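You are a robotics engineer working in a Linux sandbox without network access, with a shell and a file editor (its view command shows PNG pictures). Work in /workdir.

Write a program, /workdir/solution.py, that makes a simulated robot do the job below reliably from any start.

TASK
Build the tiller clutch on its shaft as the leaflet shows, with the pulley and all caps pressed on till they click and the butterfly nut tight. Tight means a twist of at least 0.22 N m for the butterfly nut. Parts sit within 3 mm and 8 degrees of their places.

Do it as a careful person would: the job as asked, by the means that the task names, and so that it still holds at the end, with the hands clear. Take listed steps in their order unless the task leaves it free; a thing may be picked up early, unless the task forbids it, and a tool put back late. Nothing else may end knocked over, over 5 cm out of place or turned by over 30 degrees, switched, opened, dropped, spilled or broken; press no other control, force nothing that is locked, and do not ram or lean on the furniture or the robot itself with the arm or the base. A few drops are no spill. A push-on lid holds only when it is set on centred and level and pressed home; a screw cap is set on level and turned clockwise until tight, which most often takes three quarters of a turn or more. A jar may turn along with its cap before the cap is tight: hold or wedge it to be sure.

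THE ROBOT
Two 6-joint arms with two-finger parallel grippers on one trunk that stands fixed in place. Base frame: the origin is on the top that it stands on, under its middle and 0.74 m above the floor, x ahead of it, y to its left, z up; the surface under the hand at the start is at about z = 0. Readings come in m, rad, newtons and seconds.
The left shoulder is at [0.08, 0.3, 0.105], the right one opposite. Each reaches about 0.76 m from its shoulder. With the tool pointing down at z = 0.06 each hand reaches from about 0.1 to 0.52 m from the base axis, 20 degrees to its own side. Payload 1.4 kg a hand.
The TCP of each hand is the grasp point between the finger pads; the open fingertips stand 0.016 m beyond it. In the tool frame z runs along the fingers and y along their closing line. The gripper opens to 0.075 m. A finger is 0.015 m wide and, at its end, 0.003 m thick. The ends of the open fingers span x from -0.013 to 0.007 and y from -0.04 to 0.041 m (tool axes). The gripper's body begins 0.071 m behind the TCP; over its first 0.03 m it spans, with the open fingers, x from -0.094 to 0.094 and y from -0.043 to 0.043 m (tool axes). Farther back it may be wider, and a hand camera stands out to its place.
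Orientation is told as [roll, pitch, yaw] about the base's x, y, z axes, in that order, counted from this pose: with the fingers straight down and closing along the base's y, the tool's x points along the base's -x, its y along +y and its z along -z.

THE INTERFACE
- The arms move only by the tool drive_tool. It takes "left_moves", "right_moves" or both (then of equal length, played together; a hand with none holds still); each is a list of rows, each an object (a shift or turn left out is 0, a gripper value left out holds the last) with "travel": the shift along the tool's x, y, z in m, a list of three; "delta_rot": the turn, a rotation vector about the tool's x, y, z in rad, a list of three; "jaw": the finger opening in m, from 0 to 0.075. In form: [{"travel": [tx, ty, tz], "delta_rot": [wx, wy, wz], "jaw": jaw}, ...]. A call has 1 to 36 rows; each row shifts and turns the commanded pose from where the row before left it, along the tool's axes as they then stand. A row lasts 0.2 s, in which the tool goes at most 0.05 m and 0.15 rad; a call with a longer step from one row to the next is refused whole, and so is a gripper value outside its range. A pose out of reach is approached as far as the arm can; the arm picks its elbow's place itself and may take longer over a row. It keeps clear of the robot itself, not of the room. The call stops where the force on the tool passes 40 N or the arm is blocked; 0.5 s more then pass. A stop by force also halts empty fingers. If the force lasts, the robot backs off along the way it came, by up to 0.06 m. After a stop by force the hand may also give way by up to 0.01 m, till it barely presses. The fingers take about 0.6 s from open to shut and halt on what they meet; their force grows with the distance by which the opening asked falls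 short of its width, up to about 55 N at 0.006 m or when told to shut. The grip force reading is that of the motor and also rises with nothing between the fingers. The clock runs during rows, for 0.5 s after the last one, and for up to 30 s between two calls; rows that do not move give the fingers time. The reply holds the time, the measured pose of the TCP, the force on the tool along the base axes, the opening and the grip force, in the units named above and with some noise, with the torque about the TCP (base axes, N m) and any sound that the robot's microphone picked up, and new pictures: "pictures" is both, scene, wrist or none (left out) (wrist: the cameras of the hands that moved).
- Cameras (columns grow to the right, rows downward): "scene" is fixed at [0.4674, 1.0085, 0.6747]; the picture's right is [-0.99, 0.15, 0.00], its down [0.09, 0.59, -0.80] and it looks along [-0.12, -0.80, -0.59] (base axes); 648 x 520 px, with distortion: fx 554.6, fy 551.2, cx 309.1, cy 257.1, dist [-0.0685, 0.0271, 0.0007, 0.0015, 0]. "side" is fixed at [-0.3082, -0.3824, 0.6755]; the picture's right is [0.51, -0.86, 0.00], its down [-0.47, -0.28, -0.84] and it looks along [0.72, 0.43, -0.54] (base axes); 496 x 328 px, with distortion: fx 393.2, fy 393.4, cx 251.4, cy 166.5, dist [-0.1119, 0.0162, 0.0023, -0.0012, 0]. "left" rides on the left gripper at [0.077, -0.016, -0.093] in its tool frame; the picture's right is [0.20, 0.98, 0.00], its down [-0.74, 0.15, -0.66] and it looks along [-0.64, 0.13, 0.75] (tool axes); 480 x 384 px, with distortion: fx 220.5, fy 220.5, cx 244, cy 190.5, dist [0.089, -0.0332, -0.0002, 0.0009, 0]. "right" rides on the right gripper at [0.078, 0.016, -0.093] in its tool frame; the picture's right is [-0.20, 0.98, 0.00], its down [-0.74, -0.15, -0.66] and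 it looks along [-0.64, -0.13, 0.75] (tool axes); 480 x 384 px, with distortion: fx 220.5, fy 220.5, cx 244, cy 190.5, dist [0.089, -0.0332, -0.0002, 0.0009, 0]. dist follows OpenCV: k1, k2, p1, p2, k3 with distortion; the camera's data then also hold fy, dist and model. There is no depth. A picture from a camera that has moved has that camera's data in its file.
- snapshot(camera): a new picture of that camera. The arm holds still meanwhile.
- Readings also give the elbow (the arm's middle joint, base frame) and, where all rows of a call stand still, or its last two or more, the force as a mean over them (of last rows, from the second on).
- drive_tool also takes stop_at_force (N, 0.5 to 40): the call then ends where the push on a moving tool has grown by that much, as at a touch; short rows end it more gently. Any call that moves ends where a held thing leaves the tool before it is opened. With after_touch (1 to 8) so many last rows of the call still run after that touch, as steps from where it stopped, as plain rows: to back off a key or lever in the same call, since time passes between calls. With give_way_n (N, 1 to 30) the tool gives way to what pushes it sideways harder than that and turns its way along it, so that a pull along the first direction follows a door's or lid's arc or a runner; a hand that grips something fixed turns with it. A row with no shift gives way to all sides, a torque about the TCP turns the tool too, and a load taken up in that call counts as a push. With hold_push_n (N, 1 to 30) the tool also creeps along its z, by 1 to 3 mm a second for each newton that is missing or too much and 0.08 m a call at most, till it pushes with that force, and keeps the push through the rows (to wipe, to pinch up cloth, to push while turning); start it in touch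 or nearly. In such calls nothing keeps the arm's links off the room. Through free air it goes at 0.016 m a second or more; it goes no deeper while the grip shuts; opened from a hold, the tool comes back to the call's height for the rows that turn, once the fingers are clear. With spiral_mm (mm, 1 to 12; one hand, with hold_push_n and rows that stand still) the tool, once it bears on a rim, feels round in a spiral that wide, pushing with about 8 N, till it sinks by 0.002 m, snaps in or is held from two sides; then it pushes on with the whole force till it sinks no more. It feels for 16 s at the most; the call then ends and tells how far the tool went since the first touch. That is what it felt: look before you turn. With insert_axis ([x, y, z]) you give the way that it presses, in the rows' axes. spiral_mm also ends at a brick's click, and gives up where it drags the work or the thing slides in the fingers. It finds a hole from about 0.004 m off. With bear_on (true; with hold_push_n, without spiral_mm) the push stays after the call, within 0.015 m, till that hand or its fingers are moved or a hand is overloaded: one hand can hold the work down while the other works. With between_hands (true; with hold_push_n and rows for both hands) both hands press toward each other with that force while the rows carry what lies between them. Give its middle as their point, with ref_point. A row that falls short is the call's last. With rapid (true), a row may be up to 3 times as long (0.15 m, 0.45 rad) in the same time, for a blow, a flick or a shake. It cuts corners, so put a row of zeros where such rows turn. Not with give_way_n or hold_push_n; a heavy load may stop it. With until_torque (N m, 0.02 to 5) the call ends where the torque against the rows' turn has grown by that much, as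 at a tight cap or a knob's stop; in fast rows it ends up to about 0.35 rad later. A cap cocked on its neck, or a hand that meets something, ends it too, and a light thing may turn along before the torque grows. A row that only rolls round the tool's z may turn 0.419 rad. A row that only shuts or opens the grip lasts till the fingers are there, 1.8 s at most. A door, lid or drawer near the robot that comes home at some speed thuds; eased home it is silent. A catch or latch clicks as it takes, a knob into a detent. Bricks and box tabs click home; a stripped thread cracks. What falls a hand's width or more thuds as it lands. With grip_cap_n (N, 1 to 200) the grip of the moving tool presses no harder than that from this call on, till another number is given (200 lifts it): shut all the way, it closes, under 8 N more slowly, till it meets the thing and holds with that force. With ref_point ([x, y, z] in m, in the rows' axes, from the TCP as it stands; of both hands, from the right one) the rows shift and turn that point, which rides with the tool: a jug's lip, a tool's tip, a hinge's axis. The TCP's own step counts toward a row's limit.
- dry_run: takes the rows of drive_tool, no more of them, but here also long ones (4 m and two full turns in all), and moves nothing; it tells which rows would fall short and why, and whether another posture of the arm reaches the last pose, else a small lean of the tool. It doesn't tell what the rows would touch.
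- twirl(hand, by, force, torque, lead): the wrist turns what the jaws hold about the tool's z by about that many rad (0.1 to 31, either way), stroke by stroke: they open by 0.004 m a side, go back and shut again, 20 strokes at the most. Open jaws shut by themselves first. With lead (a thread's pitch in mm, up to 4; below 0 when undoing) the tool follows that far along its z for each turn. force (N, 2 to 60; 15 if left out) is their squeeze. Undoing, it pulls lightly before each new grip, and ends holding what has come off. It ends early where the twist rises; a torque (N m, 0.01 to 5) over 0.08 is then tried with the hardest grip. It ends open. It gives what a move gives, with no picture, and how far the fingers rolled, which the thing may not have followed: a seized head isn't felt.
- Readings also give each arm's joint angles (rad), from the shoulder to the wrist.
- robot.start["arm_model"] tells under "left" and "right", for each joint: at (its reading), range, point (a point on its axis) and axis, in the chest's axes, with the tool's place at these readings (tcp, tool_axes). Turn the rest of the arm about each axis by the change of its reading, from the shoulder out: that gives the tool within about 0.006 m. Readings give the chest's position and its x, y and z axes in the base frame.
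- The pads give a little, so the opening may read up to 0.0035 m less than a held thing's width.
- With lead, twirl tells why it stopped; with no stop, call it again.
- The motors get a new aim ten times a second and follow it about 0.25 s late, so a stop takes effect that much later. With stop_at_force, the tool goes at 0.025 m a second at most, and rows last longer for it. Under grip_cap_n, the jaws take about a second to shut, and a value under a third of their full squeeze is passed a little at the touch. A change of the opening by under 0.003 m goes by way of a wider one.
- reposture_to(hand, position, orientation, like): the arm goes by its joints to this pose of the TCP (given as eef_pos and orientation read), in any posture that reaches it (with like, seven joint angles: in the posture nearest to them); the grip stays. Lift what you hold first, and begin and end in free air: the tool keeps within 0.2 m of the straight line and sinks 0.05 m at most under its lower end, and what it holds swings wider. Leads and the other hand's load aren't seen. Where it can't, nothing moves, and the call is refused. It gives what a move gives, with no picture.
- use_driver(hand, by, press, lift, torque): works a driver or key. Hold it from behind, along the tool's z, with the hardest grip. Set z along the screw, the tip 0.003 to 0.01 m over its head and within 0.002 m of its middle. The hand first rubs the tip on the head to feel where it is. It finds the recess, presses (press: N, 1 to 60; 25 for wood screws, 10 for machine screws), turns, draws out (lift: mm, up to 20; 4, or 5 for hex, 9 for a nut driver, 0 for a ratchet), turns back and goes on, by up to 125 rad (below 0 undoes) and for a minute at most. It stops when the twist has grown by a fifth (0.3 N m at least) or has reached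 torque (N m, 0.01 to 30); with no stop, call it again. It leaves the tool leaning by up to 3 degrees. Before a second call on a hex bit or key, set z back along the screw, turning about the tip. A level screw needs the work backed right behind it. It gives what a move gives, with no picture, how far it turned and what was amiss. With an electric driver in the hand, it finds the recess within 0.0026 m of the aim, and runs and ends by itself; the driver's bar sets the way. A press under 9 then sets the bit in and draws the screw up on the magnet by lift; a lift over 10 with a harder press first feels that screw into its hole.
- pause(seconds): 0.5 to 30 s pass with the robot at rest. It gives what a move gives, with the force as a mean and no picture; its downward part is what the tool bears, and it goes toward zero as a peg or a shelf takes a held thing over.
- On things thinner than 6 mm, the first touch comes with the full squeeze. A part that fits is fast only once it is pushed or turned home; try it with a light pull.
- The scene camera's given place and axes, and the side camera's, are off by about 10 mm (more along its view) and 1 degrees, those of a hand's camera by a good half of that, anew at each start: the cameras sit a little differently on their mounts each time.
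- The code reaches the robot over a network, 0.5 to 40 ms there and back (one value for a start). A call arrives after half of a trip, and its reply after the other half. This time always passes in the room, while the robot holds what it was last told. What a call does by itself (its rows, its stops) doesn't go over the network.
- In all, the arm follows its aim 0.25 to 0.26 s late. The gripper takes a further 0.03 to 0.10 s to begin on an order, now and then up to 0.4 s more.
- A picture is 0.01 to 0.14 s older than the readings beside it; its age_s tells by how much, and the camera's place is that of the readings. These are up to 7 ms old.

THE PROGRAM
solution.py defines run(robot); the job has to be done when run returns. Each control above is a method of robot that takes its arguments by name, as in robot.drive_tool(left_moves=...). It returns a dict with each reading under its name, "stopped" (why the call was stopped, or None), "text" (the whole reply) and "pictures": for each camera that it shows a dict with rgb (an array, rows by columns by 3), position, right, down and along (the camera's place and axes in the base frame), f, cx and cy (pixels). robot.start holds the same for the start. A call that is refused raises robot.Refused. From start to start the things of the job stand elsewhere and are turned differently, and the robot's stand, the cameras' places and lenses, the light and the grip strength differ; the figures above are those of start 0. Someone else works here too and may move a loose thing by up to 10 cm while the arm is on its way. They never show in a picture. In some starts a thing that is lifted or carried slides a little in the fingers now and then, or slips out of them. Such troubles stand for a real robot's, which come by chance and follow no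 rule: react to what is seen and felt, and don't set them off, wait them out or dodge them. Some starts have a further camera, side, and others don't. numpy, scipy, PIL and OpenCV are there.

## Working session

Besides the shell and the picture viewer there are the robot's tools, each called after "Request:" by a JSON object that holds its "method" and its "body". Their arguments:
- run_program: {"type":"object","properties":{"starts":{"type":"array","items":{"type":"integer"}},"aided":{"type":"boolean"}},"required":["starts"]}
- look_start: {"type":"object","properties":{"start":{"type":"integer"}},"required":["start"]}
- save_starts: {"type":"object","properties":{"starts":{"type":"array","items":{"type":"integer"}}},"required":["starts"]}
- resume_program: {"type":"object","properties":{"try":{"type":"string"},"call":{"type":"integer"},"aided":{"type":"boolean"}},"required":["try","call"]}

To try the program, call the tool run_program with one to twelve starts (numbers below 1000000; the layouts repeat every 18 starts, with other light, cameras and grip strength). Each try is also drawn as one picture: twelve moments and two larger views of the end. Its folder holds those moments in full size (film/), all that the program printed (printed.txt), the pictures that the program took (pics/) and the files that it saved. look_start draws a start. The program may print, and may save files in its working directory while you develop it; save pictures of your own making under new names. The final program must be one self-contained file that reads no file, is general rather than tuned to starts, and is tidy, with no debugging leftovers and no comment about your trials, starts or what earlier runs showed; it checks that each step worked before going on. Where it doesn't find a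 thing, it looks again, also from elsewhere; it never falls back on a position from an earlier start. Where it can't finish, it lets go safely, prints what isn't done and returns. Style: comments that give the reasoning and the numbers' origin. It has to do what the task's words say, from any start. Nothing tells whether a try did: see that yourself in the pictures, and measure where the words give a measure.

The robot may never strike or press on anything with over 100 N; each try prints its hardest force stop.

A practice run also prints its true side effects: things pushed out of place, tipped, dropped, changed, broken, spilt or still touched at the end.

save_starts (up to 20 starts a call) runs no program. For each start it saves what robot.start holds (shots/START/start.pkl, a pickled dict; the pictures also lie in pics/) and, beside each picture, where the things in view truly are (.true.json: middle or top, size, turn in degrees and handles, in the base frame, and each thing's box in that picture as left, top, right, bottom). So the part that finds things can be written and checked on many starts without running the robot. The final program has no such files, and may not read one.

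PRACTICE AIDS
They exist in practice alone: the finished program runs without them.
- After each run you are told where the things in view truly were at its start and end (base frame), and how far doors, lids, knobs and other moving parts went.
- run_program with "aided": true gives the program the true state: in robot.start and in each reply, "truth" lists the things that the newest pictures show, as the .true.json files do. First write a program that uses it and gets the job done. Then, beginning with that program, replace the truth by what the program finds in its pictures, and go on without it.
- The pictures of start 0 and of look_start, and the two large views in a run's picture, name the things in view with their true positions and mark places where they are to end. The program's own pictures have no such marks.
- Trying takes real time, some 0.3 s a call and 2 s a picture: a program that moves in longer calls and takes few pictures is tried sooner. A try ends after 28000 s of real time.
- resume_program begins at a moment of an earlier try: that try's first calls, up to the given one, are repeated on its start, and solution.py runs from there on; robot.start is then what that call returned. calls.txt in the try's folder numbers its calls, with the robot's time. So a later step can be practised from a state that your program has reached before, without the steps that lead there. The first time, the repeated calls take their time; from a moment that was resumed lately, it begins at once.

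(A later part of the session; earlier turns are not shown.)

View /workdir/view/a.png

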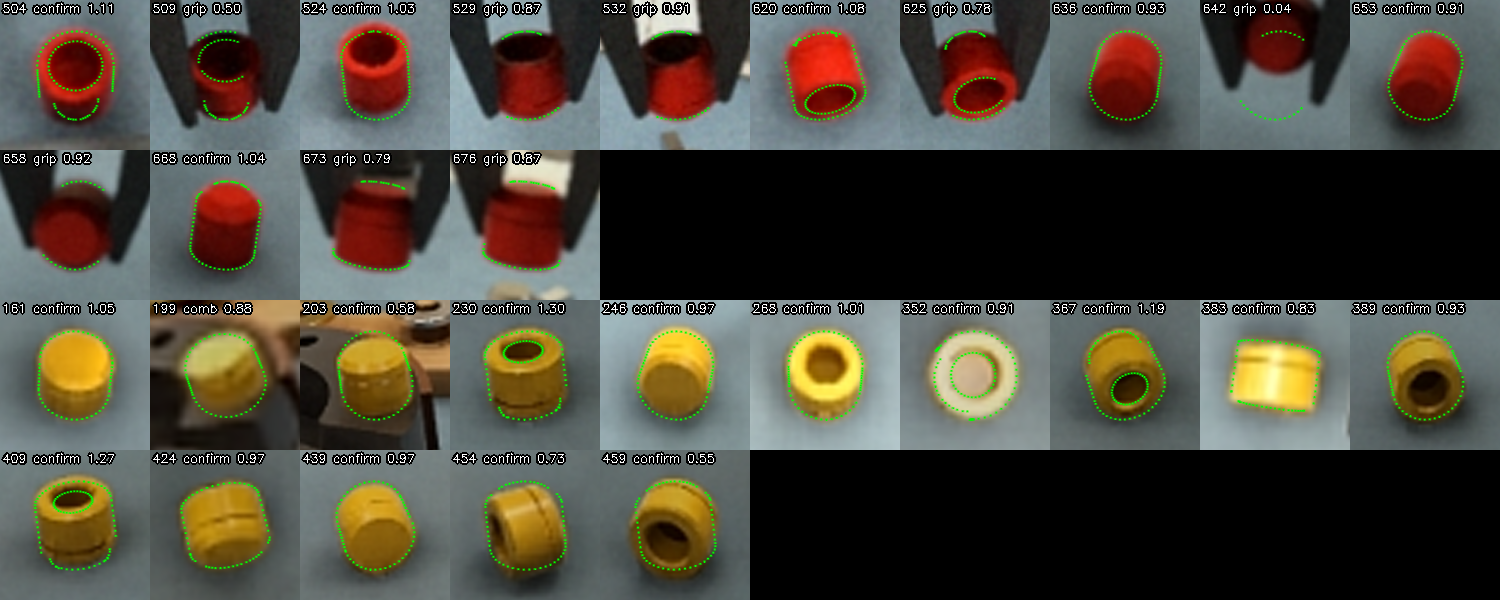

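```bash
cd /workdir && wc -l src/*.py && cat src/00_head.py src/10_frames.py src/25_parts.py src/27_kinds.py src/28_steps.py
```

```text
    11 src/00_head.py
     2 src/05_debug.py
   166 src/10_frames.py
    93 src/20_shapes.py
   120 src/25_parts.py
   142 src/27_kinds.py
    28 src/28_steps.py
   131 src/30_views.py
   309 src/40_arm.py
    80 src/50_finding.py
   102 src/55_spotting.py
   178 src/60_room.py
   295 src/70_bench.py
    98 src/80_planning.py
   234 src/85_handling.py
    69 src/86_far.py
    83 src/87_nut.py
    65 src/90_run.py
  2206 total
"""Builds the tiller clutch on its shaft."""

from collections import namedtuple
from copy import copy
from functools import partial

import cv2
import numpy as np
from scipy.sparse.csgraph import dijkstra
from scipy.spatial import cKDTree
from scipy.spatial.transform import Rotation
# --------------------------------------------------------------------------------------------
# Frames. A pose is a 4 x 4 matrix; every helper also takes whole stacks of them.
# --------------------------------------------------------------------------------------------

MM = 0.001
DEG = np.pi / 180
X, Y, Z = 0, 1, 2


def shift(x=0.0, y=0.0, z=0.0):
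    place = np.stack(np.broadcast_arrays(x, y, z), -1)
    pose = np.tile(np.eye(4), place.shape[:-1] + (1, 1))
    pose[..., :3, 3] = place
    return pose


def turn(axis, angle):
    i, j = (axis + 1) % 3, (axis + 2) % 3
    pose = np.tile(np.eye(4), np.shape(angle) + (1, 1))
    pose[..., i, i] = pose[..., j, j] = np.cos(angle)
    pose[..., j, i] = np.sin(angle)
    pose[..., i, j] = -pose[..., j, i]
    return pose


def inverse(pose):
    back = np.zeros_like(pose)
    back[..., :3, :3] = np.swapaxes(pose[..., :3, :3], -1, -2)
    back[..., :3, 3:] = -back[..., :3, :3] @ pose[..., :3, 3:]
    back[..., 3, 3] = 1
    return back


def motion(six):
    """The pose for six numbers: a shift and a rotation vector."""
    six = np.array(six, float)
    pose = shift(six[..., 0], six[..., 1], six[..., 2])
    spin = Rotation.from_rotvec(six[..., 3:].reshape(-1, 3))
    pose[..., :3, :3] = spin.as_matrix().reshape(six.shape[:-1] + (3, 3))
    return pose


def between(first, second):
    """The shift and rotation vector that lead from one pose to another, in the first one's axes."""
    pose = inverse(first) @ second
    spin = Rotation.from_matrix(pose[..., :3, :3].reshape(-1, 3, 3)).as_rotvec()
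    return np.concatenate([pose[..., :3, 3], spin.reshape(pose.shape[:-2] + (3,))], -1)


def carry(pose, points):
    """Points given in a pose's frame, told in the frame that the pose is given in."""
    return np.asarray(points) @ np.swapaxes(pose[..., :3, :3], -1, -2) + pose[..., None, :3, 3]


def flat(x, y, yaw=0.0, z=0.0):
    return shift(x, y, z) @ turn(Z, yaw)


def yaw_of(pose):
    return np.arctan2(pose[..., 1, 0], pose[..., 0, 0])


def lean_of(pose):
    return np.arccos(np.clip(pose[..., 2, 2], -1, 1))


def length(vectors):
    return np.sqrt(np.square(vectors).sum(-1))


def unit(vectors):
    return vectors / np.maximum(length(vectors), 1e-12)[..., None]


def apart(first, second):
    """The distance between two poses as seen from above."""
    return length(first[..., :2, 3] - second[..., :2, 3])


def combinations(*choices):
    """Every way to take one value from each list, as one array for each list."""
    return [values.ravel() for values in np.meshgrid(*choices, indexing="ij")]


def spread(shifts, turns, frame=np.eye(4)):
    """The covariance of a pose that is unsure by so much along and about the axes of frame."""
    step = 1e-5
    moves = between(np.eye(4), frame @ motion(step * np.eye(6)) @ inverse(frame)) / step
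    sigma = np.r_[np.broadcast_to(shifts, 3), np.broadcast_to(turns, 3)]
    return (moves.T * sigma**2) @ moves


# --------------------------------------------------------------------------------------------
# The arm as its motors tell it. Lengths and ranges are those of robot.start["arm_model"].
# --------------------------------------------------------------------------------------------

SHOULDER = 0.02
UPPER_ARM = 0.264
FOREARM = (-0.06, 0.245)
WRIST = 0.074
WRIST_TO_TOOL = shift(0.044, 0, 0.1664)
LOWEST = np.array([-2.58, -1.536, 0.035, -1.536, -1.536, -2.06])
HIGHEST = np.array([2.58, 2.06, 3.05, 1.536, 1.536, 2.06])
STRAIGHT_ELBOW = -np.arctan2(*FOREARM)
DOWNWARD = turn(Y, np.pi)


def links(q):
    """The frames of upper arm, forearm, wrist, hand and tool, in the frame of the arm's foot."""
    upper = turn(Z, q[..., 0]) @ shift(SHOULDER) @ turn(Y, q[..., 1])
    fore = upper @ shift(z=UPPER_ARM) @ turn(Y, q[..., 2])
    wrist = fore @ shift(FOREARM[0], 0, FOREARM[1]) @ turn(Y, q[..., 3])
    hand = wrist @ shift(z=WRIST) @ turn(X, q[..., 4])
    return upper, fore, wrist, hand, hand @ turn(Z, q[..., 5]) @ WRIST_TO_TOOL


def posture(tool):
    """The elbow-up joint angles for a tool pose in the foot's frame; NaN where it is too far."""
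    x, y, z = np.moveaxis((tool @ inverse(WRIST_TO_TOOL))[..., :3, 3], -1, 0)
    swing = np.arctan2(y, x)
    rest = turn(Z, -swing) @ tool
    pitch = np.arctan2(rest[..., 0, 2], rest[..., 2, 2]) % (2 * np.pi)
    out = np.hypot(x, y) - SHOULDER - WRIST * np.sin(pitch)
    up = z - WRIST * np.cos(pitch)
    fore = np.hypot(*FOREARM)
    cosine = (out**2 + up**2 - UPPER_ARM**2 - fore**2) / (2 * UPPER_ARM * fore)
    bend = np.arccos(np.where(abs(cosine) <= 1, cosine, np.nan))
    shoulder = np.arctan2(out, up) - np.arctan2(fore * np.sin(bend), UPPER_ARM + fore * cosine)
    elbow = bend + STRAIGHT_ELBOW
    side = np.arcsin(np.clip(-rest[..., 1, 2], -1, 1))
    roll = np.arctan2(rest[..., 1, 0], rest[..., 1, 1])
    return np.stack([swing, shoulder, elbow, pitch - shoulder - elbow, side, roll], -1)


def leeway(q):
    """How far (rad) a posture is from a joint's end, or from having the wrist over the foot.

    There the swing is undefined, and the robot refuses the rows.
    """
    upper, fore, wrist = np.moveaxis(np.cumsum(q[..., 1:4], -1), -1, 0)
    out = UPPER_ARM * np.sin(upper) + np.hypot(*FOREARM) * np.sin(fore - STRAIGHT_ELBOW) + WRIST * np.sin(wrist)
    return np.nan_to_num(np.minimum(np.minimum(q - LOWEST, HIGHEST - q).min(-1), 3 * out - 0.05), nan=-1.0)


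def weight_on_joints(q):
    """The torque of the arm's own weight at each joint, from rough link masses in kg."""
    frames = links(q)
    shoulder, elbow, wrist, hand = (frame[..., :3, 3] for frame in frames[:4])
    axes = [frames[0][..., :3, Y]] * 3 + [frames[3][..., :3, X]]
    masses = (
        (1.5, (shoulder + elbow) / 2, 1),
        (1.0, (elbow + wrist) / 2, 2),
        (0.85, hand - 0.02 * axes[3], 3),
        (0.7, hand + 0.06 * frames[3][..., :3, Z], 4),
    )
    torque = np.zeros(q.shape)
    for mass, centre, bearers in masses:
        for joint in range(bearers):
            lever, axis = centre - frames[joint][..., :3, 3], axes[joint]
            torque[..., joint + 1] += 9.81 * mass * (lever[..., X] * axis[..., Y] - lever[..., Y] * axis[..., X])
    return torque


def hand_at(heading, pitch=0.0, side=0.0):
    """Fingers down with the camera behind the heading, then tipped ahead and to the side."""
    return turn(Z, heading) @ turn(X, side) @ turn(Y, -pitch) @ DOWNWARD
# --------------------------------------------------------------------------------------------
# The clutch. All sizes are in mm, measured by fitting these shapes to close pictures.
# --------------------------------------------------------------------------------------------

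# The base's frame lies on the table under the shaft, with the label toward -x.
ROTOR_TOP, COLLAR_TOP, SHANK_TOP, SHAFT_TOP = 44.6, 65.0, 96.6, 123.0
PIVOT_TOP, GUIDE_TOP, PIN_CIRCLE = 63.4, 54.7, 33.0
SHOE_ANGLES = (95, 215, 335)
# A shoe's frame lies at the centre of its arc; its holes are 35 degrees to either side.
PIVOT_HOLE, GUIDE_HOLE = arc(PIN_CIRCLE, -35, 35, 1)
PIVOT_PINS = arc(PIN_CIRCLE, 60, 300, 2)
GUIDE_PINS = arc(PIN_CIRCLE, 130, 370, 2)
SHAFT = [(0, 0, 9.8, ROTOR_TOP, COLLAR_TOP), (0, 0, 5.8, COLLAR_TOP, SHANK_TOP), (0, 0, 4.75, SHANK_TOP, SHAFT_TOP)]
PINS = [(x, y, 3.2, ROTOR_TOP, PIVOT_TOP) for x, y in PIVOT_PINS] + [(x, y, 2.25, ROTOR_TOP, GUIDE_TOP) for x, y in GUIDE_PINS]
BASE_POSTS = [(0, 0, 30, 10, 39.6), (0, 0, 42.3, 39.6, ROTOR_TOP)] + SHAFT + PINS
SHOE_OUTLINE = np.r_[arc(41.1, -52, -30, 3), arc(43.9, -30, 48, 12), arc(41.1, 48, 52, 1), arc(23, 52, -52, 10)]


def base_shape(eye, posts=()):
    """The base with its rotor and shaft; posts stand for the things that hide some of it."""
    far = loop(rectangle(69.85, 75.03), 8.3, WARMER, 4)
    # The plate's near sides show two edges close together, and the fit needs to know of both.
    near = np.r_[loop(rectangle(69.26, 74.12), 0, DARKER, 7), loop(rectangle(68.6, 73.5), 7.5, BRIGHTER, 7)]
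    outward = np.c_[near[:, 4], -near[:, 3], near[:, 5]]
    edges = [far[~facing(eye, far)], near[facing(eye - 0.2 * eye[Z] * outward, near)]]
    edges.append(loop(rectangle(6.3, 42.1, -60.9), 10.3, BRIGHTER, 2.8))
    edges.append(prism(eye, circle(42.3), 39.6, ROTOR_TOP, ANY, gap=3.5))
    for x, y, radius, low, high in SHAFT + PINS:
        post = prism(eye, circle(radius, x, y), low + 1, high, DARKER if high == GUIDE_TOP else ANY, 0.5, 2)
        edges.append(post[post[:, Z] > low + 1.1])
    return unhidden(eye, np.concatenate(edges), BASE_POSTS + list(posts))


def shoe_shape(eye):
    holes = [bore(eye, circle(radius, *at), 0, 13, gap=0.6) for radius, at in ((3.6, PIVOT_HOLE), (2.8, GUIDE_HOLE))]
    core = [(x, y, 8.5, 0, 13) for x, y in arc(32, -37, 37, 8)]
    return unhidden(eye, np.concatenate([prism(eye, SHOE_OUTLINE, 0, 13, ANY), *holes]), core)


def pin_cap_shape(eye):
    return np.r_[prism(eye, circle(6.9), 0, 9.65, WARMER, 1.35, 1), bore(eye, circle(3.5), 0, np.inf, MOUTH, 0.6)]


def thread_cap_shape(eye):
    return np.r_[prism(eye, circle(7.4), 0, 13.8, WARMER, 2.8, 1), bore(eye, circle(5.2), 0, np.inf, MOUTH, 0.8)]


def sleeve_shape(eye):
    rim = loop(circle(9.5), 27.4, BRIGHTER)
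    return np.r_[prism(eye, circle(9.7), 0.8, 27.4, WARMER), rim[facing(eye, rim)], bore(eye, circle(6.3), 0.8, 27.4)]


def thrust_washer_shape(eye):
    return np.r_[prism(eye, circle(16.6), 0, 2.9, ANY), bore(eye, circle(6.5), 0, 2.9, ANY)]


def top_washer_shape(eye):
    rim = loop(circle(13.5), 2.9, ANY)
    return np.r_[prism(eye, circle(13.55), 0, 2.9, ANY, gap=4), rim, bore(eye, circle(5.6), 0, 2.9, ANY)]


def board_shape(eye):
    return prism(eye, rectangle(55, 28), 0, 10, WARMER, gap=3)


def pulley_shape(eye):
    edges = [loop(circle(28.2), 17.4, WARMER), prism(eye, circle(28.05), 0.8, 2, ANY, gap=4), bore(eye, circle(15.15), 0, 17.4)]
    return unhidden(eye, np.concatenate(edges), [(0, 0, 28, 15.3, 17.4), (0, 0, 19, 2.5, 15.3)])


def drum_shape(eye):
    edges = [prism(eye, circle(48.5), 0, 27, ANY, 2.7, 2.5), loop(circle(15.1), 48.8, BRIGHTER, 2), bore(eye, circle(10.2), 0, 48.8)]
    return unhidden(eye, np.concatenate(edges), [(0, 0, 15.1, 27, 48.8)])


def nut_shape(eye):
    """The nut's sides mirror the table, so only its top ring and the ridges of its wings count."""
    ridge = np.array([[7.4, -2, 12.7], [10.3, -2, 20.9], [16.9, -2, 21.8], [16.9, 2, 21.8], [10.3, 2, 20.9], [7.4, 2, 12.7]])
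    edges = [loop(circle(8.57), 12, WARMER, 1.2), bore(eye, circle(5.23), 0, 12.15, ANY)]
    for side in (1, -1):
        wing = strokes(ridge[:-1] * [side, side, 1], ridge[1:] * [side, side, 1], WARMER, 0.8)
        edges.append(wing[(wing[:, Z] > 19.5) | (side * eye[X] < 0.3 * eye[Z])])
    return unhidden(eye, np.concatenate(edges), [(x, 0, 2.5, 4, 17) for x in (-17, -13, 13, 17)])


# Of a finger, in mm in the tool's frame: x, the distance from its inner face, and z.
FINGER_EDGES = np.array([
    [[5.72, 3.04, 15.0], [5.75, 7.31, -8.9]],
    [[6.04, 7.52, -11.0], [5.82, 24.42, -50.8]],
    [[-42.87, 1.72, -24.9], [-7.04, -0.24, 15.0]],
    [[6.03, 0.2, 16.0], [6.03, 2.8, 16.0]],
])
# Its cross sections from the tip to the root: z, the x of its back, and its thickness.
FINGER_SECTIONS = np.array([[16, -6.3, 3], [-10, -29.5, 7.4], [-28, -46, 15], [-42, -66, 21], [-52, -94, 26]])
FINGER_FRONT = 5.8


def finger_shape(opening, eye):
    ends = FINGER_EDGES + [0, opening / MM / 2, 0]
    mirrored = ends * [1, -1, 1]
    return strokes(np.r_[ends[:, 1], mirrored[:, 0]], np.r_[ends[:, 0], mirrored[:, 1]], DARKER, 1.2)


def finger_corners(opening, z=FINGER_SECTIONS[:, 0]):
    """The corners of both fingers' cross sections at these z, in metres: finger, section, corner."""
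    back, thick = (np.interp(-np.asarray(z), -FINGER_SECTIONS[:, 0], FINGER_SECTIONS[:, i]) for i in (1, 2))
    half = opening / MM / 2
    corners = [np.broadcast_arrays(x, y, z) for x in (FINGER_FRONT, back) for y in (half, half + thick)]
    finger = np.transpose(corners, (2, 0, 1)) * MM
    return np.array([finger, finger * [1, -1, 1]])


# The leaflet's frame lies under its middle with y toward its back; the sheet leans that way.
SHEET = shift(0, -0.095, 0.003) @ turn(X, 62 * DEG)
SHEET_HEIGHT = 297


def leaflet_shape(eye):
    edges = loop(rectangle(210, SHEET_HEIGHT / 2) + [0, SHEET_HEIGHT / 2], 0, BRIGHTER, 7)
    return np.c_[carry(SHEET, edges[:, :3] * MM) / MM, edges[:, 3:6] @ SHEET[:3, :3].T, edges[:, 6]]
ROUND = np.arange(0, 360, 10) * DEG
GREY, YELLOW, RED = range(3)
FINGERTIPS = shift(z=0.016)
WIDEST = 0.075


class Hold:
    """A way to hold a part: the width across the grip (mm) and the tool's poses in the part's frame.

    The fingertips go to x, y and z (mm), with the hand at one of the headings (degrees).
    """

    def __init__(self, width, z, headings=0, x=0, y=0):
        # A tipped finger's corner dips and falls behind, so it is held that much higher and farther on.
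        pitch = np.arange(-0.6, 0.96, 0.1)
        tipped = shift(5 * MM * np.sin(pitch), 0, FINGER_FRONT * MM * abs(np.sin(pitch))) @ hand_at(0, pitch)
        places = flat(x * MM, y * MM, np.multiply(headings, DEG), z * MM).reshape(-1, 1, 4, 4)
        # Fingertips that go lower than 2.5 mm may touch what the part lies on, and are meant to.
        self.sink = max(2.5 - z, 0) * MM
        self.width, self.grasps = width * MM, (places @ tipped @ inverse(FINGERTIPS)).reshape(-1, 4, 4)

    def opening(self, spare):
        return min(self.width + spare, WIDEST)


class Kind:
    """A kind of part, with sizes in mm in its own frame.

    par: the usual score of its shape in a clear picture. posts: cylinders (x, y, radius, low,
    high) that enclose it. holds: the first is the one to fit it with. alike: the turns that leave
    it the same. x: where its middle lies. weight: in N, where it is enough to bend the arm.
    """

    def __init__(self, name, shape, par, hue, posts, holds, alike=ROUND, x=0.0, weight=0.0):
        self.name, self.shape, self.par, self.hue, self.posts = name, shape, par, hue, posts
        self.holds, self.alike, self.weight = holds, np.array(alike), weight
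        self.middle = shift(x * MM, 0, max(post[-1] for post in posts) * MM / 2)
        self.upright, self.toward, self.turns, self.righted = self, self, 0, np.eye(4)

    def outline(self, eye):
        """Its shape against any background."""
        return self.shape(eye) * [1, 1, 1, 1, 1, 1, 0]


class Fallen(Kind):
    """A part that lies tipped about y by an angle (degrees) from the kind toward, with its middle so high.

    turns: the quarter turns that it is from upright. righted: its frame in that of toward, once
    the hand has tipped it back.
    """

    def __init__(self, toward, angle, height, par, holds, alike=(0,)):
        self.lay = shift(z=height * MM) @ turn(Y, angle * DEG) @ inverse(toward.middle)
        sine, cosine, posts = np.sin(angle * DEG), np.cos(angle * DEG), []
        for x, y, radius, low, high in toward.posts:
            x, y, z = carry(self.lay, np.array([[x, y, (low + high) / 2]]) * MM)[0] / MM
            half = radius * sine + (high - low) / 2 * cosine
            posts.append((x, y, np.hypot(radius, (high - low) / 2 * sine), max(z - half, 0), z + half))
        super().__init__(toward.name, self.tipped_shape, par, toward.hue, posts, holds, alike, weight=toward.weight)
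        self.middle = shift(z=height * MM)
        self.upright, self.toward, self.turns = toward.upright, toward, toward.turns + angle // 90
        # Close over the table the hand can tip through 75 degrees; the part falls the rest of the way.
        tip, lift = (1.3, 1.5 * MM) if self.turns else (angle * DEG, 0)
        self.righted = shift(z=lift) @ toward.middle @ turn(Y, -tip) @ inverse(self.middle)

    def tipped_shape(self, eye):
        edges = self.toward.shape(carry(inverse(self.lay), eye[None] * MM)[0] / MM)
        return np.c_[carry(self.lay, edges[:, :3] * MM) / MM, edges[:, 3:6] @ self.lay[:3, :3].T, edges[:, 6]]


SHOE_POSTS = [(x, y, 11, 0, 13) for x, y in arc(33, -36, 36, 4)]
# Fingers across a shoe's width would foul the shaft, so it is fitted held from end to end.
SHOE_HOLDS = [Hold(64.8, 5, (0, 180), 25.3), Hold(19.7, 3, np.add.outer((-90, 90), range(-42, 43, 14)), *arc(33, -42, 42, 6).T)]
NUT_POSTS = [(0, 0, 9, 0, 12)] + [(x, 0, 3, 3, 22) for x in (-17, -12, 12, 17)]
NUT_HOLDS = [Hold(18, 3, (-18, 0, 18)), Hold(39.3, 7, 90)]
BOARD_POSTS = [(x, y, 16, 0, 10) for x in (-42, -21, 0, 21, 42) for y in (-15, 15)] + [(x, 0, 7, 0, 27) for x in (-28, 28)]
# The washers wait on the shoulders of the board's two pegs.
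PEGS = shift(np.array([-28, 28]) * MM, 0, 21 * MM)

SHOE = Kind("shoe", shoe_shape, 0.73, GREY, SHOE_POSTS, SHOE_HOLDS, [0], 25.3, 0.9)
PIN_CAP = Kind("pin cap", pin_cap_shape, 0.86, YELLOW, [(0, 0, 7, 0, 10)], [Hold(14, 2.5)])
THRUST_WASHER = Kind("thrust washer", thrust_washer_shape, 0.68, YELLOW, [(0, 0, 17, 0, 3)], [Hold(33.5, -2.5)])
SLEEVE = Kind("bearing sleeve", sleeve_shape, 0.72, YELLOW, [(0, 0, 10, 0, 28)], [Hold(20, 13)])
DRUM = Kind("drum", drum_shape, 0.7, GREY, [(0, 0, 48.5, 0, 26), (0, 0, 15, 26, 50)], [Hold(30, 32)], weight=3.3)
PULLEY = Kind("pulley", pulley_shape, 0.72, GREY, [(0, 0, 28, 0, 18)], [Hold(56, 1)])
TOP_WASHER = Kind("top washer", top_washer_shape, 0.7, GREY, [(0, 0, 14, 0, 3)], [Hold(27, -2.5)])
NUT = Kind("butterfly nut", nut_shape, 0.66, GREY, NUT_POSTS, NUT_HOLDS, [0, np.pi])
THREAD_CAP = Kind("thread cap", thread_cap_shape, 0.86, RED, [(0, 0, 7.5, 0, 14)], [Hold(15, 3.5)])
BOARD = Kind("peg board", board_shape, 0.75, YELLOW, BOARD_POSTS, [Hold(56, 2)], [0, np.pi])

STANDING = [SHOE, PIN_CAP, SLEEVE, DRUM, PULLEY, NUT, THREAD_CAP, BOARD]

EITHER_WAY = (0, 180)
SHOE_ON_BACK = Fallen(SHOE, 90, 18.6, 0.62, [Hold(64.8, 14.5, EITHER_WAY)])
PIN_CAP_ON_SIDE = Fallen(PIN_CAP, 90, 6.9, 0.92, [Hold(14, 3, EITHER_WAY)])
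THREAD_CAP_ON_SIDE = Fallen(THREAD_CAP, 90, 7.4, 0.92, [Hold(15, 3, EITHER_WAY)])
FALLEN = [
    SHOE_ON_BACK,
    PIN_CAP_ON_SIDE,
    THREAD_CAP_ON_SIDE,
    Fallen(SHOE_ON_BACK, 90, 6.5, 0.73, [Hold(64.8, 3, EITHER_WAY), Hold(20.5, 3, (-90, 90), -8)]),
    Fallen(PIN_CAP_ON_SIDE, 90, 4.7, 0.86, [Hold(14, 1.5, EITHER_WAY)], ROUND),
    Fallen(THREAD_CAP_ON_SIDE, 90, 6.8, 0.86, [Hold(15, 3, EITHER_WAY)], ROUND),
    Fallen(SLEEVE, 90, 9.8, 0.72, [Hold(20, 5, EITHER_WAY)]),
    Fallen(THRUST_WASHER, 0, 1.5, 0.8, [Hold(33.5, -1)], ROUND),
    Fallen(TOP_WASHER, 0, 1.5, 0.75, [Hold(27, -1)], ROUND),
    # Washers also come to lean on the edge of the base's plate or of the board, both 10 mm high.
    Fallen(THRUST_WASHER, 23, 8, 0.8, [Hold(33.5, 4, EITHER_WAY)]),
    Fallen(TOP_WASHER, 28, 7.7, 0.75, [Hold(27, 4, EITHER_WAY)]),
]


def fallen_kinds(upright):
    return [kind for kind in FALLEN if kind.upright is upright]


class Thing:
    """A part: its pose in the room, and in the tool's frame (grip) while it is held.

    merit tells how good the best picture of it was.
    """

    def __init__(self, kind, pose, merit=0.0):
        self.kind, self.pose, self.merit = kind, pose, merit
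        self.grip = None
        self.fitted, self.detours = False, 0

    @property
    def middle(self):
        return self.pose @ self.kind.middle

    def move_to(self, pose):
        """Takes a new pose, of those that look alike the one nearest to the old."""
        poses = pose @ turn(Z, self.kind.alike)
        self.pose = poses[length(between(self.pose, poses)[:, 3:]).argmin()]

    def solids(self):
        return [cylinder(self.pose, *post) for post in self.kind.posts]

    def load(self):
        rims = [np.c_[circle(radius, x, y)[::3], np.full(12, low)] for x, y, radius, low, _ in self.kind.posts]
        return carry(self.grip, np.concatenate(rims) * MM)
class Step:
    """A step of the leaflet: the seats of its parts in the base's frame.

    In mm: their height, the top of the pin or shaft that they go onto, and how far a part stands
    proud of its seat before it is pressed or screwed.
    """

    def __init__(self, kind, height, top, proud=0.0, places=((0, 0),), yaws=0, clicks=False):
        self.kind, self.clicks = kind, clicks
        self.seats = flat(*np.transpose(places) * MM, np.multiply(yaws, DEG), height * MM)
        self.rise, self.proud = (top - height) * MM, proud * MM
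        # A part that halts this high is on. What a loose one can catch on is 10 mm up or more.
        self.slack = (proud + 2.5 if proud else 6.5) * MM


STEPS = [
    Step(SHOE, ROTOR_TOP, PIVOT_TOP, yaws=SHOE_ANGLES),
    Step(PIN_CAP, 58.2, PIVOT_TOP, 2.5, places=PIVOT_PINS, clicks=True),
    Step(THRUST_WASHER, COLLAR_TOP, SHAFT_TOP),
    Step(SLEEVE, 68, SHAFT_TOP),
    Step(DRUM, 45, SHAFT_TOP),
    Step(PULLEY, 71, SHAFT_TOP, 9.5, clicks=True),
    Step(TOP_WASHER, 96.3, SHAFT_TOP),
    Step(NUT, 99.3, SHAFT_TOP, 11.5),
    Step(THREAD_CAP, 114.5, SHAFT_TOP, 3.5, clicks=True),
]
# A part is brought in this far over the top of its pin, which allows for a slide in the fingers.
HOVER = 0.018
```

```bash
cd /workdir && cat src/55_spotting.py src/70_bench.py
```

```text
# Farther from a hand's camera than this, a pin cap is under 8 pixels wide.
SIGHT = 0.4
# The table as a map, as far as the arms reach.
CELL = 0.005
CELLS = np.dstack(np.meshgrid(np.arange(-0.2, 0.9, CELL), np.arange(-0.95, 0.95, CELL), 0, indexing="ij"))


def cells_from(point):
    return length(CELLS[..., :2] - point[:2])


def not_table(tint):
    """Shiny sides mirror the table's blue, but the drum's are darker than any shadow."""
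    return (tint[..., 1] > 0.1) | (tint[..., 0] < -1.0)


def coloured(tint):
    return tint[..., 1] > 0.6


def bare_cells(view, tint):
    """The cells that a picture shows to be empty for 15 mm around."""
    bare = cv2.erode(~not_table(tint) * view.clear, np.ones((3, 3)))
    bare = sample(bare, view.pixels(np.eye(4), CELLS), cv2.INTER_NEAREST)
    bare[length(CELLS - view.pose[:3, 3]) > 2.5 * MM * view.focal[0]] = 0
    return cv2.erode(bare, np.ones((7, 7))) > 0


def patches(view, tint):
    """The outline and hue of each patch that isn't table, and of each coloured patch among them."""
    for mask in (not_table(tint), coloured(tint)):
        mask = cv2.morphologyEx(mask * view.clear, cv2.MORPH_CLOSE, np.ones((3, 3)))
        count, labels, sizes, _ = cv2.connectedComponentsWithStats(mask)
        for label in range(1, count):
            if 15 < sizes[label, cv2.CC_STAT_AREA] < mask.size / 5:
                patch = labels == label
                _, warm, red = np.percentile(tint[patch], 70, axis=0)
                hue = RED if red > 0.55 and red > 0.6 * warm else YELLOW if warm > 0.65 else GREY
                yield cv2.convexHull(np.float32(np.argwhere(patch)[:, ::-1]))[:, 0], hue


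def rests_of(kind):
    """The poses that a part may have on the table, but for its place."""
    return turn(Z, np.arange(0, 2 * np.pi / len(kind.alike), 15 * DEG))


def refit(view, kind, guess, reach, sag=1 * MM):
    """A resting part as the picture shows it, up to reach (m) from the guess.

    Its merit is 1 for the usual score, with all edges in sight or at least 150 points of them.
    """
    step = 1.2 * length((guess - view.pose)[:3, 3]) / view.focal[0]
    steps = np.arange(-(reach // step), reach / step) * step
    poses = shift(*combinations(steps, steps)) @ guess
    # The camera's height is unsure by the arm's sag, so the fit may leave the table by that; a part on its side may rock.
    level = inverse(guess) @ shift(*(guess @ kind.middle)[:3, 3])
    doubt = spread([0.02, 0.02, sag], [0.1 if kind.turns == 1 else 0.004, 0.004, 0.15], kind.middle)
    fit = view.fit(kind.shape, guess, doubt, (3, 2, 2), poses[view.scan(kind.shape, poses).argmax()])
    x, y, *_, yaw = between(guess @ level, fit.pose @ level)
    edges = view.edges(kind.shape, fit.pose)
    shown = min(1, fit.count / min(len(edges), 150))
    # A cap's outline is much the same whichever way up it is, so a mouth that shows has to count for more.
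    par = kind.par * (1 - 0.7 * np.mean(edges[:, 6] == MOUTH))
    return Thing(kind, guess @ level @ flat(x, y, yaw) @ inverse(level), fit.score * shown / par)


def recognise(view, outline, hue, kinds):
    """The part that explains a patch best, out of some kinds; or None."""
    centre = (outline.min(0) + outline.max(0)) / 2
    guesses = []
    for kind in (kind for kind in kinds if kind.hue == hue):
        for rest in rests_of(kind):
            middle = (rest @ kind.middle)[:3, 3]
            pose = shift(*(view.on_level(centre, middle[Z])[0] - middle)) @ rest
            own = cv2.convexHull(np.float32(view.pixels(pose, view.edges(kind.shape, pose)[:, :3])))[:, 0]
            miss = centre - (own.min(0) + own.max(0)) / 2
            shared = cv2.intersectConvexConvex(own + miss, outline)[0]
            pose = shift(*(view.on_level(centre + miss, middle[Z])[0] - middle)) @ rest
            size = np.ptp(own, axis=0).max() * length((pose - view.pose)[:3, 3]) / view.focal[0]
            guesses.append((shared / (cv2.contourArea(own) + cv2.contourArea(outline) - shared), kind, pose, size))
    guesses = sorted((guess for guess in guesses if guess[0] > 0.35 and guess[3] < 0.3), key=lambda guess: -guess[0])
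    return best_of(refit(view, kind, pose, 3 * MM + size / 6) for _, kind, pose, size in guesses[:6])


def comb(view, kind, places):
    """The best matches of a part at any of some places, which are tried patch by patch."""
    tiles = np.unique(places[:, :2] // 0.08, axis=0, return_inverse=True)[1].ravel()
    guesses = []
    for tile in np.unique(tiles):
        for rest in rests_of(kind) @ shift(-kind.middle[X, 3]):
            poses = shift(*places[tiles == tile].T) @ rest
            scores = view.scan(kind.shape, poses, 1.6)
            guesses.append((scores.max(), poses[scores.argmax()]))
    return [refit(view, kind, pose, 4 * MM) for _, pose in sorted(guesses, key=lambda guess: -guess[0])[:8]]


def best_of(things):
    return max(things, key=lambda thing: thing.merit, default=None)


def washers_on(view, board):
    return [best_of(refit(view, kind, peg, 5 * MM) for kind in (THRUST_WASHER, TOP_WASHER)) for peg in board.pose @ PEGS]
# --------------------------------------------------------------------------------------------
# What is known of the bench, and the looking that keeps it up to date.
# --------------------------------------------------------------------------------------------

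# Wrong shapes get up to 0.75 of a part's usual score.
SURE = 0.8
# A place where something showed is this much likelier to hold a part than one not seen at all.
CLUE = 30


class Bench:
    def __init__(self, robot):
        self.link = Link(robot)
        self.arms = self.link.arms
        # The arms that have got to the base; the lamp or the leaflet may shut one in.
        self.workers = []
        self.random = np.random.default_rng(1)
        self.calibration, self.leaflet = None, []
        self.things = []
        # The kind of which a part may have fallen, and so may lie anyhow.
        self.dropped = None
        self.sure = SURE
        # For each cell of the map: how likely a part is to be there, and how often it was looked at.
        self.chance, self.looks = np.ones(CELLS.shape[:2]), np.zeros(CELLS.shape[:2])

    @property
    def base(self):
        return self.calibration.base

    def solids(self, but=(), close=False):
        """All there is to keep clear of. Unless close, that takes in parts that weren't seen yet."""
        solids = mast_solids(self.link.daring) + self.leaflet + ([] if close else [slab(35)])
        if self.calibration:
            solids += bench_solids(self.base) + [box(self.base, (-70, 70), (-75, 75), (0, 10))]
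            solids += [cylinder(self.base, *post) for post in (BASE_POSTS if close else [(0, 0, 43, 0, 65), (0, 0, 8, 0, SHAFT_TOP)])]
        return solids + [solid for thing in self.things if thing not in but for solid in thing.solids()]

    def loose(self, kind=None):
        return [thing for thing in self.things if not thing.fitted and kind in (None, thing.kind.upright)]

    def on_table(self, points, margin=0.0):
        """Whether points lie over the bench, which is 0.85 m by 1.3 m with the base in its middle."""
        return (abs(carry(inverse(self.base), points)[..., :2]) < np.array([0.42, 0.65]) - margin).all(-1)

    def free_seats(self, step):
        """All poses in the room that the next part of a step may end in."""
        taken = [thing.middle for thing in self.things if thing.fitted and thing.kind == step.kind]
        seats = self.base @ step.seats
        seats = seats[[all(apart(seat, pose) > 0.01 for pose in taken) for seat in seats @ step.kind.middle]]
        return seats if step.kind == SHOE else (seats[:, None] @ turn(Z, ROUND)).reshape(-1, 4, 4)

    def travel(self, arm, goal, held=None, margin=TRAVEL_GAP):
        if leeway(goal) < 0 or gaps(arm, goal, [], arm.opening).min() < -3 * MM:
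            raise Setback(f"the {arm.side} arm can't get there")
        arm.follow(route(arm, goal, self.solids(but=[held]), held.load() if held else (), margin))

    def make_way_for(self, arm):
        self.park(next(other for other in self.arms if other is not arm))

    def park(self, arm, margin=TRAVEL_GAP, swing=0.6):
        """Tucks an arm away, turned from the other arm by about swing if there is room."""
        swings = np.arange(-0.2, 1.25, 0.1)
        options = TUCKED + np.outer(swings, [np.sign(FEET[arm.side][Y, 3]), 0, 0, 0, 0, 0])
        room = gaps(arm, options, self.solids(), WIDEST, enough=0.06)[:, 1:].min(1)
        goal = options[np.argmax(room - 0.01 * abs(swings - swing))]
        try:
            if abs(goal - arm.q).max() > 0.15:
                self.travel(arm, goal, margin=margin)
        except Setback as setback:
            print(f"One arm stays where it is, as {setback}.")

    def viewpoints(self, arm, point, nearest, farthest, margin, count=120):
        """Random postures whose camera has the point in the half of its picture without fingers."""
        draw = partial(self.random.uniform, size=4000)
        tools = hand_at(draw(-np.pi, np.pi), draw(-0.4, 0.7), draw(-0.6, 0.6))
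        distance = nearest + (farthest - nearest) * draw(0, 1) ** 2
        sight = unit(np.c_[draw(-0.3, 0.3), draw(-0.5, -0.35), np.ones(4000)]) * distance[:, None]
        tools[:, :3, 3] = point - carry(tools @ arm.eye, sight[:, None])[:, 0]
        rise = unit((tools @ arm.eye)[:, :3, 3] - point)[:, Z]
        q = arm.solve(tools)
        q = q[(leeway(q) > 0.1) & (q[:, 2] > 0.6) & (rise > 0.5)][: 3 * count]
        if len(q):
            q = q[gaps(arm, q, self.solids(), WIDEST, enough=margin)[:, 2:].min(1) >= margin][:count]
        return q

    def sights_of_base(self, pictures):
        """The views that show the base, each put in its place by it. The first fixes the base to some centimetres."""
        fixed = [View(picture) for name, picture in pictures.items() if name not in FEET]
        for views, aim in ((fixed, 1 * DEG), ([arm.look(pictures[arm.side]) for arm in self.arms], 4 * DEG)):
            if found := [(view, fit) for view in views if (fit := find_base(view, aim)) and fit.score > 0.42]:
                break
        for view, fit in sorted(found, key=lambda sight: -sight[1].score):
            self.calibration = self.calibration or Calibration(self.arms, fit.pose)
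            if apart(fit.pose, self.base) < 0.1:
                doubt = spread(0.01, 0.6 * DEG, inverse(self.base) @ view.pose)
                view.pose = self.base @ inverse(view.fit(base_shape, self.base, doubt, first=fit.pose).pose) @ view.pose
                yield view

    def survey(self):
        """Finds the base and the leaflet roughly. The arms may hide them, so they swing aside till both have shown."""
        pictures, views, score = self.link.robot.start["pictures"], [], 0
        for arm in self.arms:
            arm.see_own_fingers(pictures[arm.side])
        for swing in (0.6, -0.2, 1.2, 0.2):
            views += self.sights_of_base(pictures)
            if views:
                leaflet, score = find_leaflet(views, self.base)
                self.leaflet = leaflet_solids(leaflet, 35)
            for arm in self.arms:
                self.park(arm, 0.035, swing)
            if score > 0.15:
                break
            pictures = {name: self.link.snapshot(name) for name in pictures}
        if not views:
            raise Setback("the clutch's base is nowhere to be seen")
        for view in views:
            self.notice(view)

    def get_bearings(self):
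        """From rough places to exact ones, and to arms whose errors are known."""
        self.survey()
        close_views = []
        for arm in sorted(self.arms, key=lambda arm: apart(FEET[arm.side], self.base)):
            self.make_way_for(arm)
            views = self.calibrate(arm)
            close_views += views
            if len(views) >= 6:
                self.workers.append(arm)
                leaflet, score = find_leaflet(close_views, self.base)
                if score > 0.3:
                    self.leaflet = leaflet_solids(leaflet, 5)
                for view in views:
                    self.notice(view)
        if not self.workers:
            raise Setback("neither hand's camera gets a good sight of the base")

    def calibrate(self, arm, count=8):
        """Looks at the base from the postures about which the least is known. Gives the good views."""
        views, tries = [], 0
        while len(views) < count and tries < 4 + 2 * len(views):
            tries += 1
            sure = len(views) >= 2
            q = self.viewpoints(arm, self.base[:3, 3] + [0, 0, 0.035], 0.19, 0.45, 0.03 if sure else 0.05)
            if not len(q):
                continue
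            try:
                self.travel(arm, q[self.calibration.news(arm, q).argmax()], margin=TRAVEL_GAP if sure else 0.035)
            except Setback as setback:
                print(f"Leaving out a look, as {setback}.")
                continue
            picture = self.link.snapshot(arm.side)
            if not arm.fingers.score:
                arm.see_own_fingers(picture)
            view = arm.look(picture)
            fit = seek_base(view, self.base, 4 * self.calibration.doubt_in(view) + spread(3 * MM, 0.5 * DEG))
            if fit.score > 0.42 and fit.count > 250:
                self.calibration.add(view, fit)
                views.append(view)
        for view in views:
            view.pose = arm.camera(view.q, view.play)
        return views

    def notice(self, view):
        """Brings what is known of the loose parts up to date from a picture."""
        tint, eye = tints(view), view.pose[:3, 3]
        bare = bare_cells(view, tint)
        for thing in self.loose():
            if bare.flat[cells_from(thing.middle[:3, 3]).argmin()]:
                self.forget(thing)
        self.chance[bare] = np.minimum(self.chance[bare], 1) * 0.05
        screens = self.solids(but=self.loose(), close=True) + [solid for arm in self.arms for solid in foot_solids(arm)]
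        kinds, explained = STANDING + fallen_kinds(self.dropped), []
        for outline, hue in patches(view, tint):
            centre = outline.mean(0)
            ray = np.linspace(eye, view.on_level(centre, 0.01)[0], 100)
            if (
                not self.on_table(ray)[-1]
                or min(distance_to(solid, ray).min() for solid in screens) < 0
                or any(cv2.pointPolygonTest(other, centre.tolist(), False) > 0 for other in explained)
            ):
                continue
            thing = recognise(view, outline, hue, kinds) if length(ray[-1] - eye) < SIGHT else None
            if thing and thing.merit > self.sure:
                explained.append(outline)
                for found in [thing] + (washers_on(view, thing) if thing.kind is BOARD else []):
                    self.enter(found, length(ray[-1] - eye))
            elif all(distance_to(solid, ray).min() > 5 * MM for known in self.loose() for solid in known.solids()):
                self.chance[cells_from(ray[-1]) < 0.015] = CLUE

    def comb_for_dropped(self, view):
        """Seeks a dropped part on and against other things, where it doesn't show as a patch of its own."""
        tint, eye, solids = tints(view), view.pose[:3, 3], self.solids(close=True)
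        steps = np.arange(-0.3, 0.3, 2.5 * MM)
        places = np.transpose(combinations(eye[X] + steps, eye[Y] + steps, [0.0]))
        for top, solid in sorted(((solid.pose[Z, 3] + solid.half[Z], solid) for solid in solids), key=lambda level: level[0]):
            if top < 0.1 and solid.half[X] + solid.rounding > 0.0105:
                places[distance_to(solid, places * [1, 1, 0] + [0, 0, top - MM]) < 0, Z] = top
        marked = not_table(tint) if self.dropped.hue == GREY else coloured(tint)
        marked = cv2.dilate(marked * view.clear, np.ones((15, 15)))
        pixels = view.pixels(shift(z=5 * MM), places.reshape(len(steps), -1, 3))
        places = places[(sample(marked, pixels).ravel() > 0) & (length(places - eye) < 0.33) & self.on_table(places)]
        found = best_of(
            thing
            for kind in STANDING + FALLEN
            if kind.upright is self.dropped
            for thing in comb(view, kind, places)
            if min(distance_to(solid, np.linspace(eye, thing.middle[:3, 3], 100)).min() for solid in solids) > 0
        )
        if found and found.merit > self.sure:
            note("comb", view, found.kind.shape, found.pose, Fit(found.pose, 0, 0, found.merit, 0))  #D
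            found.merit -= length(found.middle[:3, 3] - eye)
            self.things.append(found)

    def enter(self, found, distance):
        """Notes a part. Two can't be in one place, so there the nearer and clearer sight of it wins."""
        if found.merit < self.sure:
            return
        found.merit -= distance
        for thing in self.loose():
            room = max(0.018, 0.8 * min(thing.kind.holds[0].width, found.kind.holds[0].width))
            if (thing.kind is BOARD) == (found.kind is BOARD) and apart(thing.middle, found.middle) < room:
                if found.merit > thing.merit:
                    thing.kind, thing.merit = found.kind, found.merit
                    thing.move_to(found.pose)
                return
        self.things.append(found)

    def forget(self, thing, way=()):
        """A part isn't where it was; most likely it is near there, or near the way that it was carried."""
        self.things.remove(thing)
        distance = np.min([cells_from(pose[:3, 3]) for pose in [thing.middle, *way]], 0)
        self.chance += 0.02 + 3 * np.exp(-((distance / 0.12) ** 2))
        self.chance[cells_from(thing.middle[:3, 3]) < 0.015] = CLUE
        self.looks[:] = 0

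    def look_at(self, point, whim):
        """A look from close by and from 60 degrees up, where shapes show best, by the nearer arm if it can.

        The greater whim is, the more the side that it looks from is left to chance.
        """
        for arm in sorted(self.workers, key=lambda arm: length(FEET[arm.side][:3, 3] - point) + whim * self.random.normal()):
            self.make_way_for(arm)
            q = self.viewpoints(arm, point, 0.23, SIGHT, TRAVEL_GAP)
            if len(q):
                sight = arm.camera(q)[:, :3, 3] - point
                cost = length(sight) + 0.4 * abs(unit(sight)[:, Z] - 0.86) + 0.03 * length(q - arm.q)
                self.travel(arm, q[np.argmin(cost + whim * unit(sight)[:, :2] @ self.random.normal(size=2))])
                arm.set_jaw(WIDEST)
                return arm.look()
        raise Setback("no camera gets there")

    def search(self, wanted, looks):
        """Looks where a part is likeliest to be, till there are as many loose ones as wanted."""
        points = CELLS.reshape(-1, 3) + [0, 0, 5 * MM]
        reach = np.min([cells_from(FEET[arm.side][:3, 3]) for arm in self.workers], 0)
        within = (self.on_table(CELLS, 0.03) & (reach < 0.8)) * np.exp(-((cells_from(self.base[:3, 3]) / 0.35) ** 2))
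        for _ in range(looks):
            if all(len(self.loose(kind)) >= count for kind, count in wanted.items()):
                return
            # Only a dropped part can be on or against the base and the other parts.
            taken = mast_solids(0) + self.leaflet if self.dropped in wanted else self.solids(close=True)
            taken += [solid for arm in self.arms for solid in foot_solids(arm)]
            free = np.min([distance_to(solid, points) for solid in taken], 0).reshape(within.shape)
            promise = self.chance * within * np.clip(0.2 + free / 0.035, 0, 1) ** 2 * 0.1**self.looks
            cell = cv2.GaussianBlur(promise, (0, 0), 5).argmax()
            whim = 0.07 * self.looks.flat[cell]
            self.looks[cells_from(points[cell]) < 0.06] += 1
            print("search", points[cell][:2].round(2), [k.name for k, c in wanted.items() if len(self.loose(k)) < c])  #D
            try:
                view = self.look_at(points[cell], whim)
            except Setback as setback:
                print(f"Leaving out a look, as {setback}.")
                continue
            self.notice(view)
            if self.dropped in wanted and not self.loose(self.dropped):
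                self.comb_for_dropped(view)

    def find(self, kind):
        """Makes sure that a loose part of a kind is known; if need be it allows for a fall, then for a poorer sight."""
        self.search({kind: 1}, 8)
        for self.sure in (SURE, 0.85 * SURE):
            if not self.loose(kind):
                self.dropped = kind
                self.looks = np.minimum(self.looks, 1)
                self.search({kind: 1}, 20)
        self.sure = SURE
        if not self.loose(kind):
            raise Setback(f"no {kind.name} is to be seen")

    def base_in(self, view):
        """The base as this picture shows it, which takes out what the arm's model errs by here."""
        posts = [post for thing in self.things for post in posts_in(self.base, thing.pose, thing.kind.posts)]
        fit = view.fit(partial(base_shape, posts=posts), self.base, 4 * self.calibration.doubt_in(view), (3, 2, 2))
        note("base", view, partial(base_shape, posts=posts), self.base, fit)  #D
        return fit.pose if fit.score > 0.4 else self.base
```

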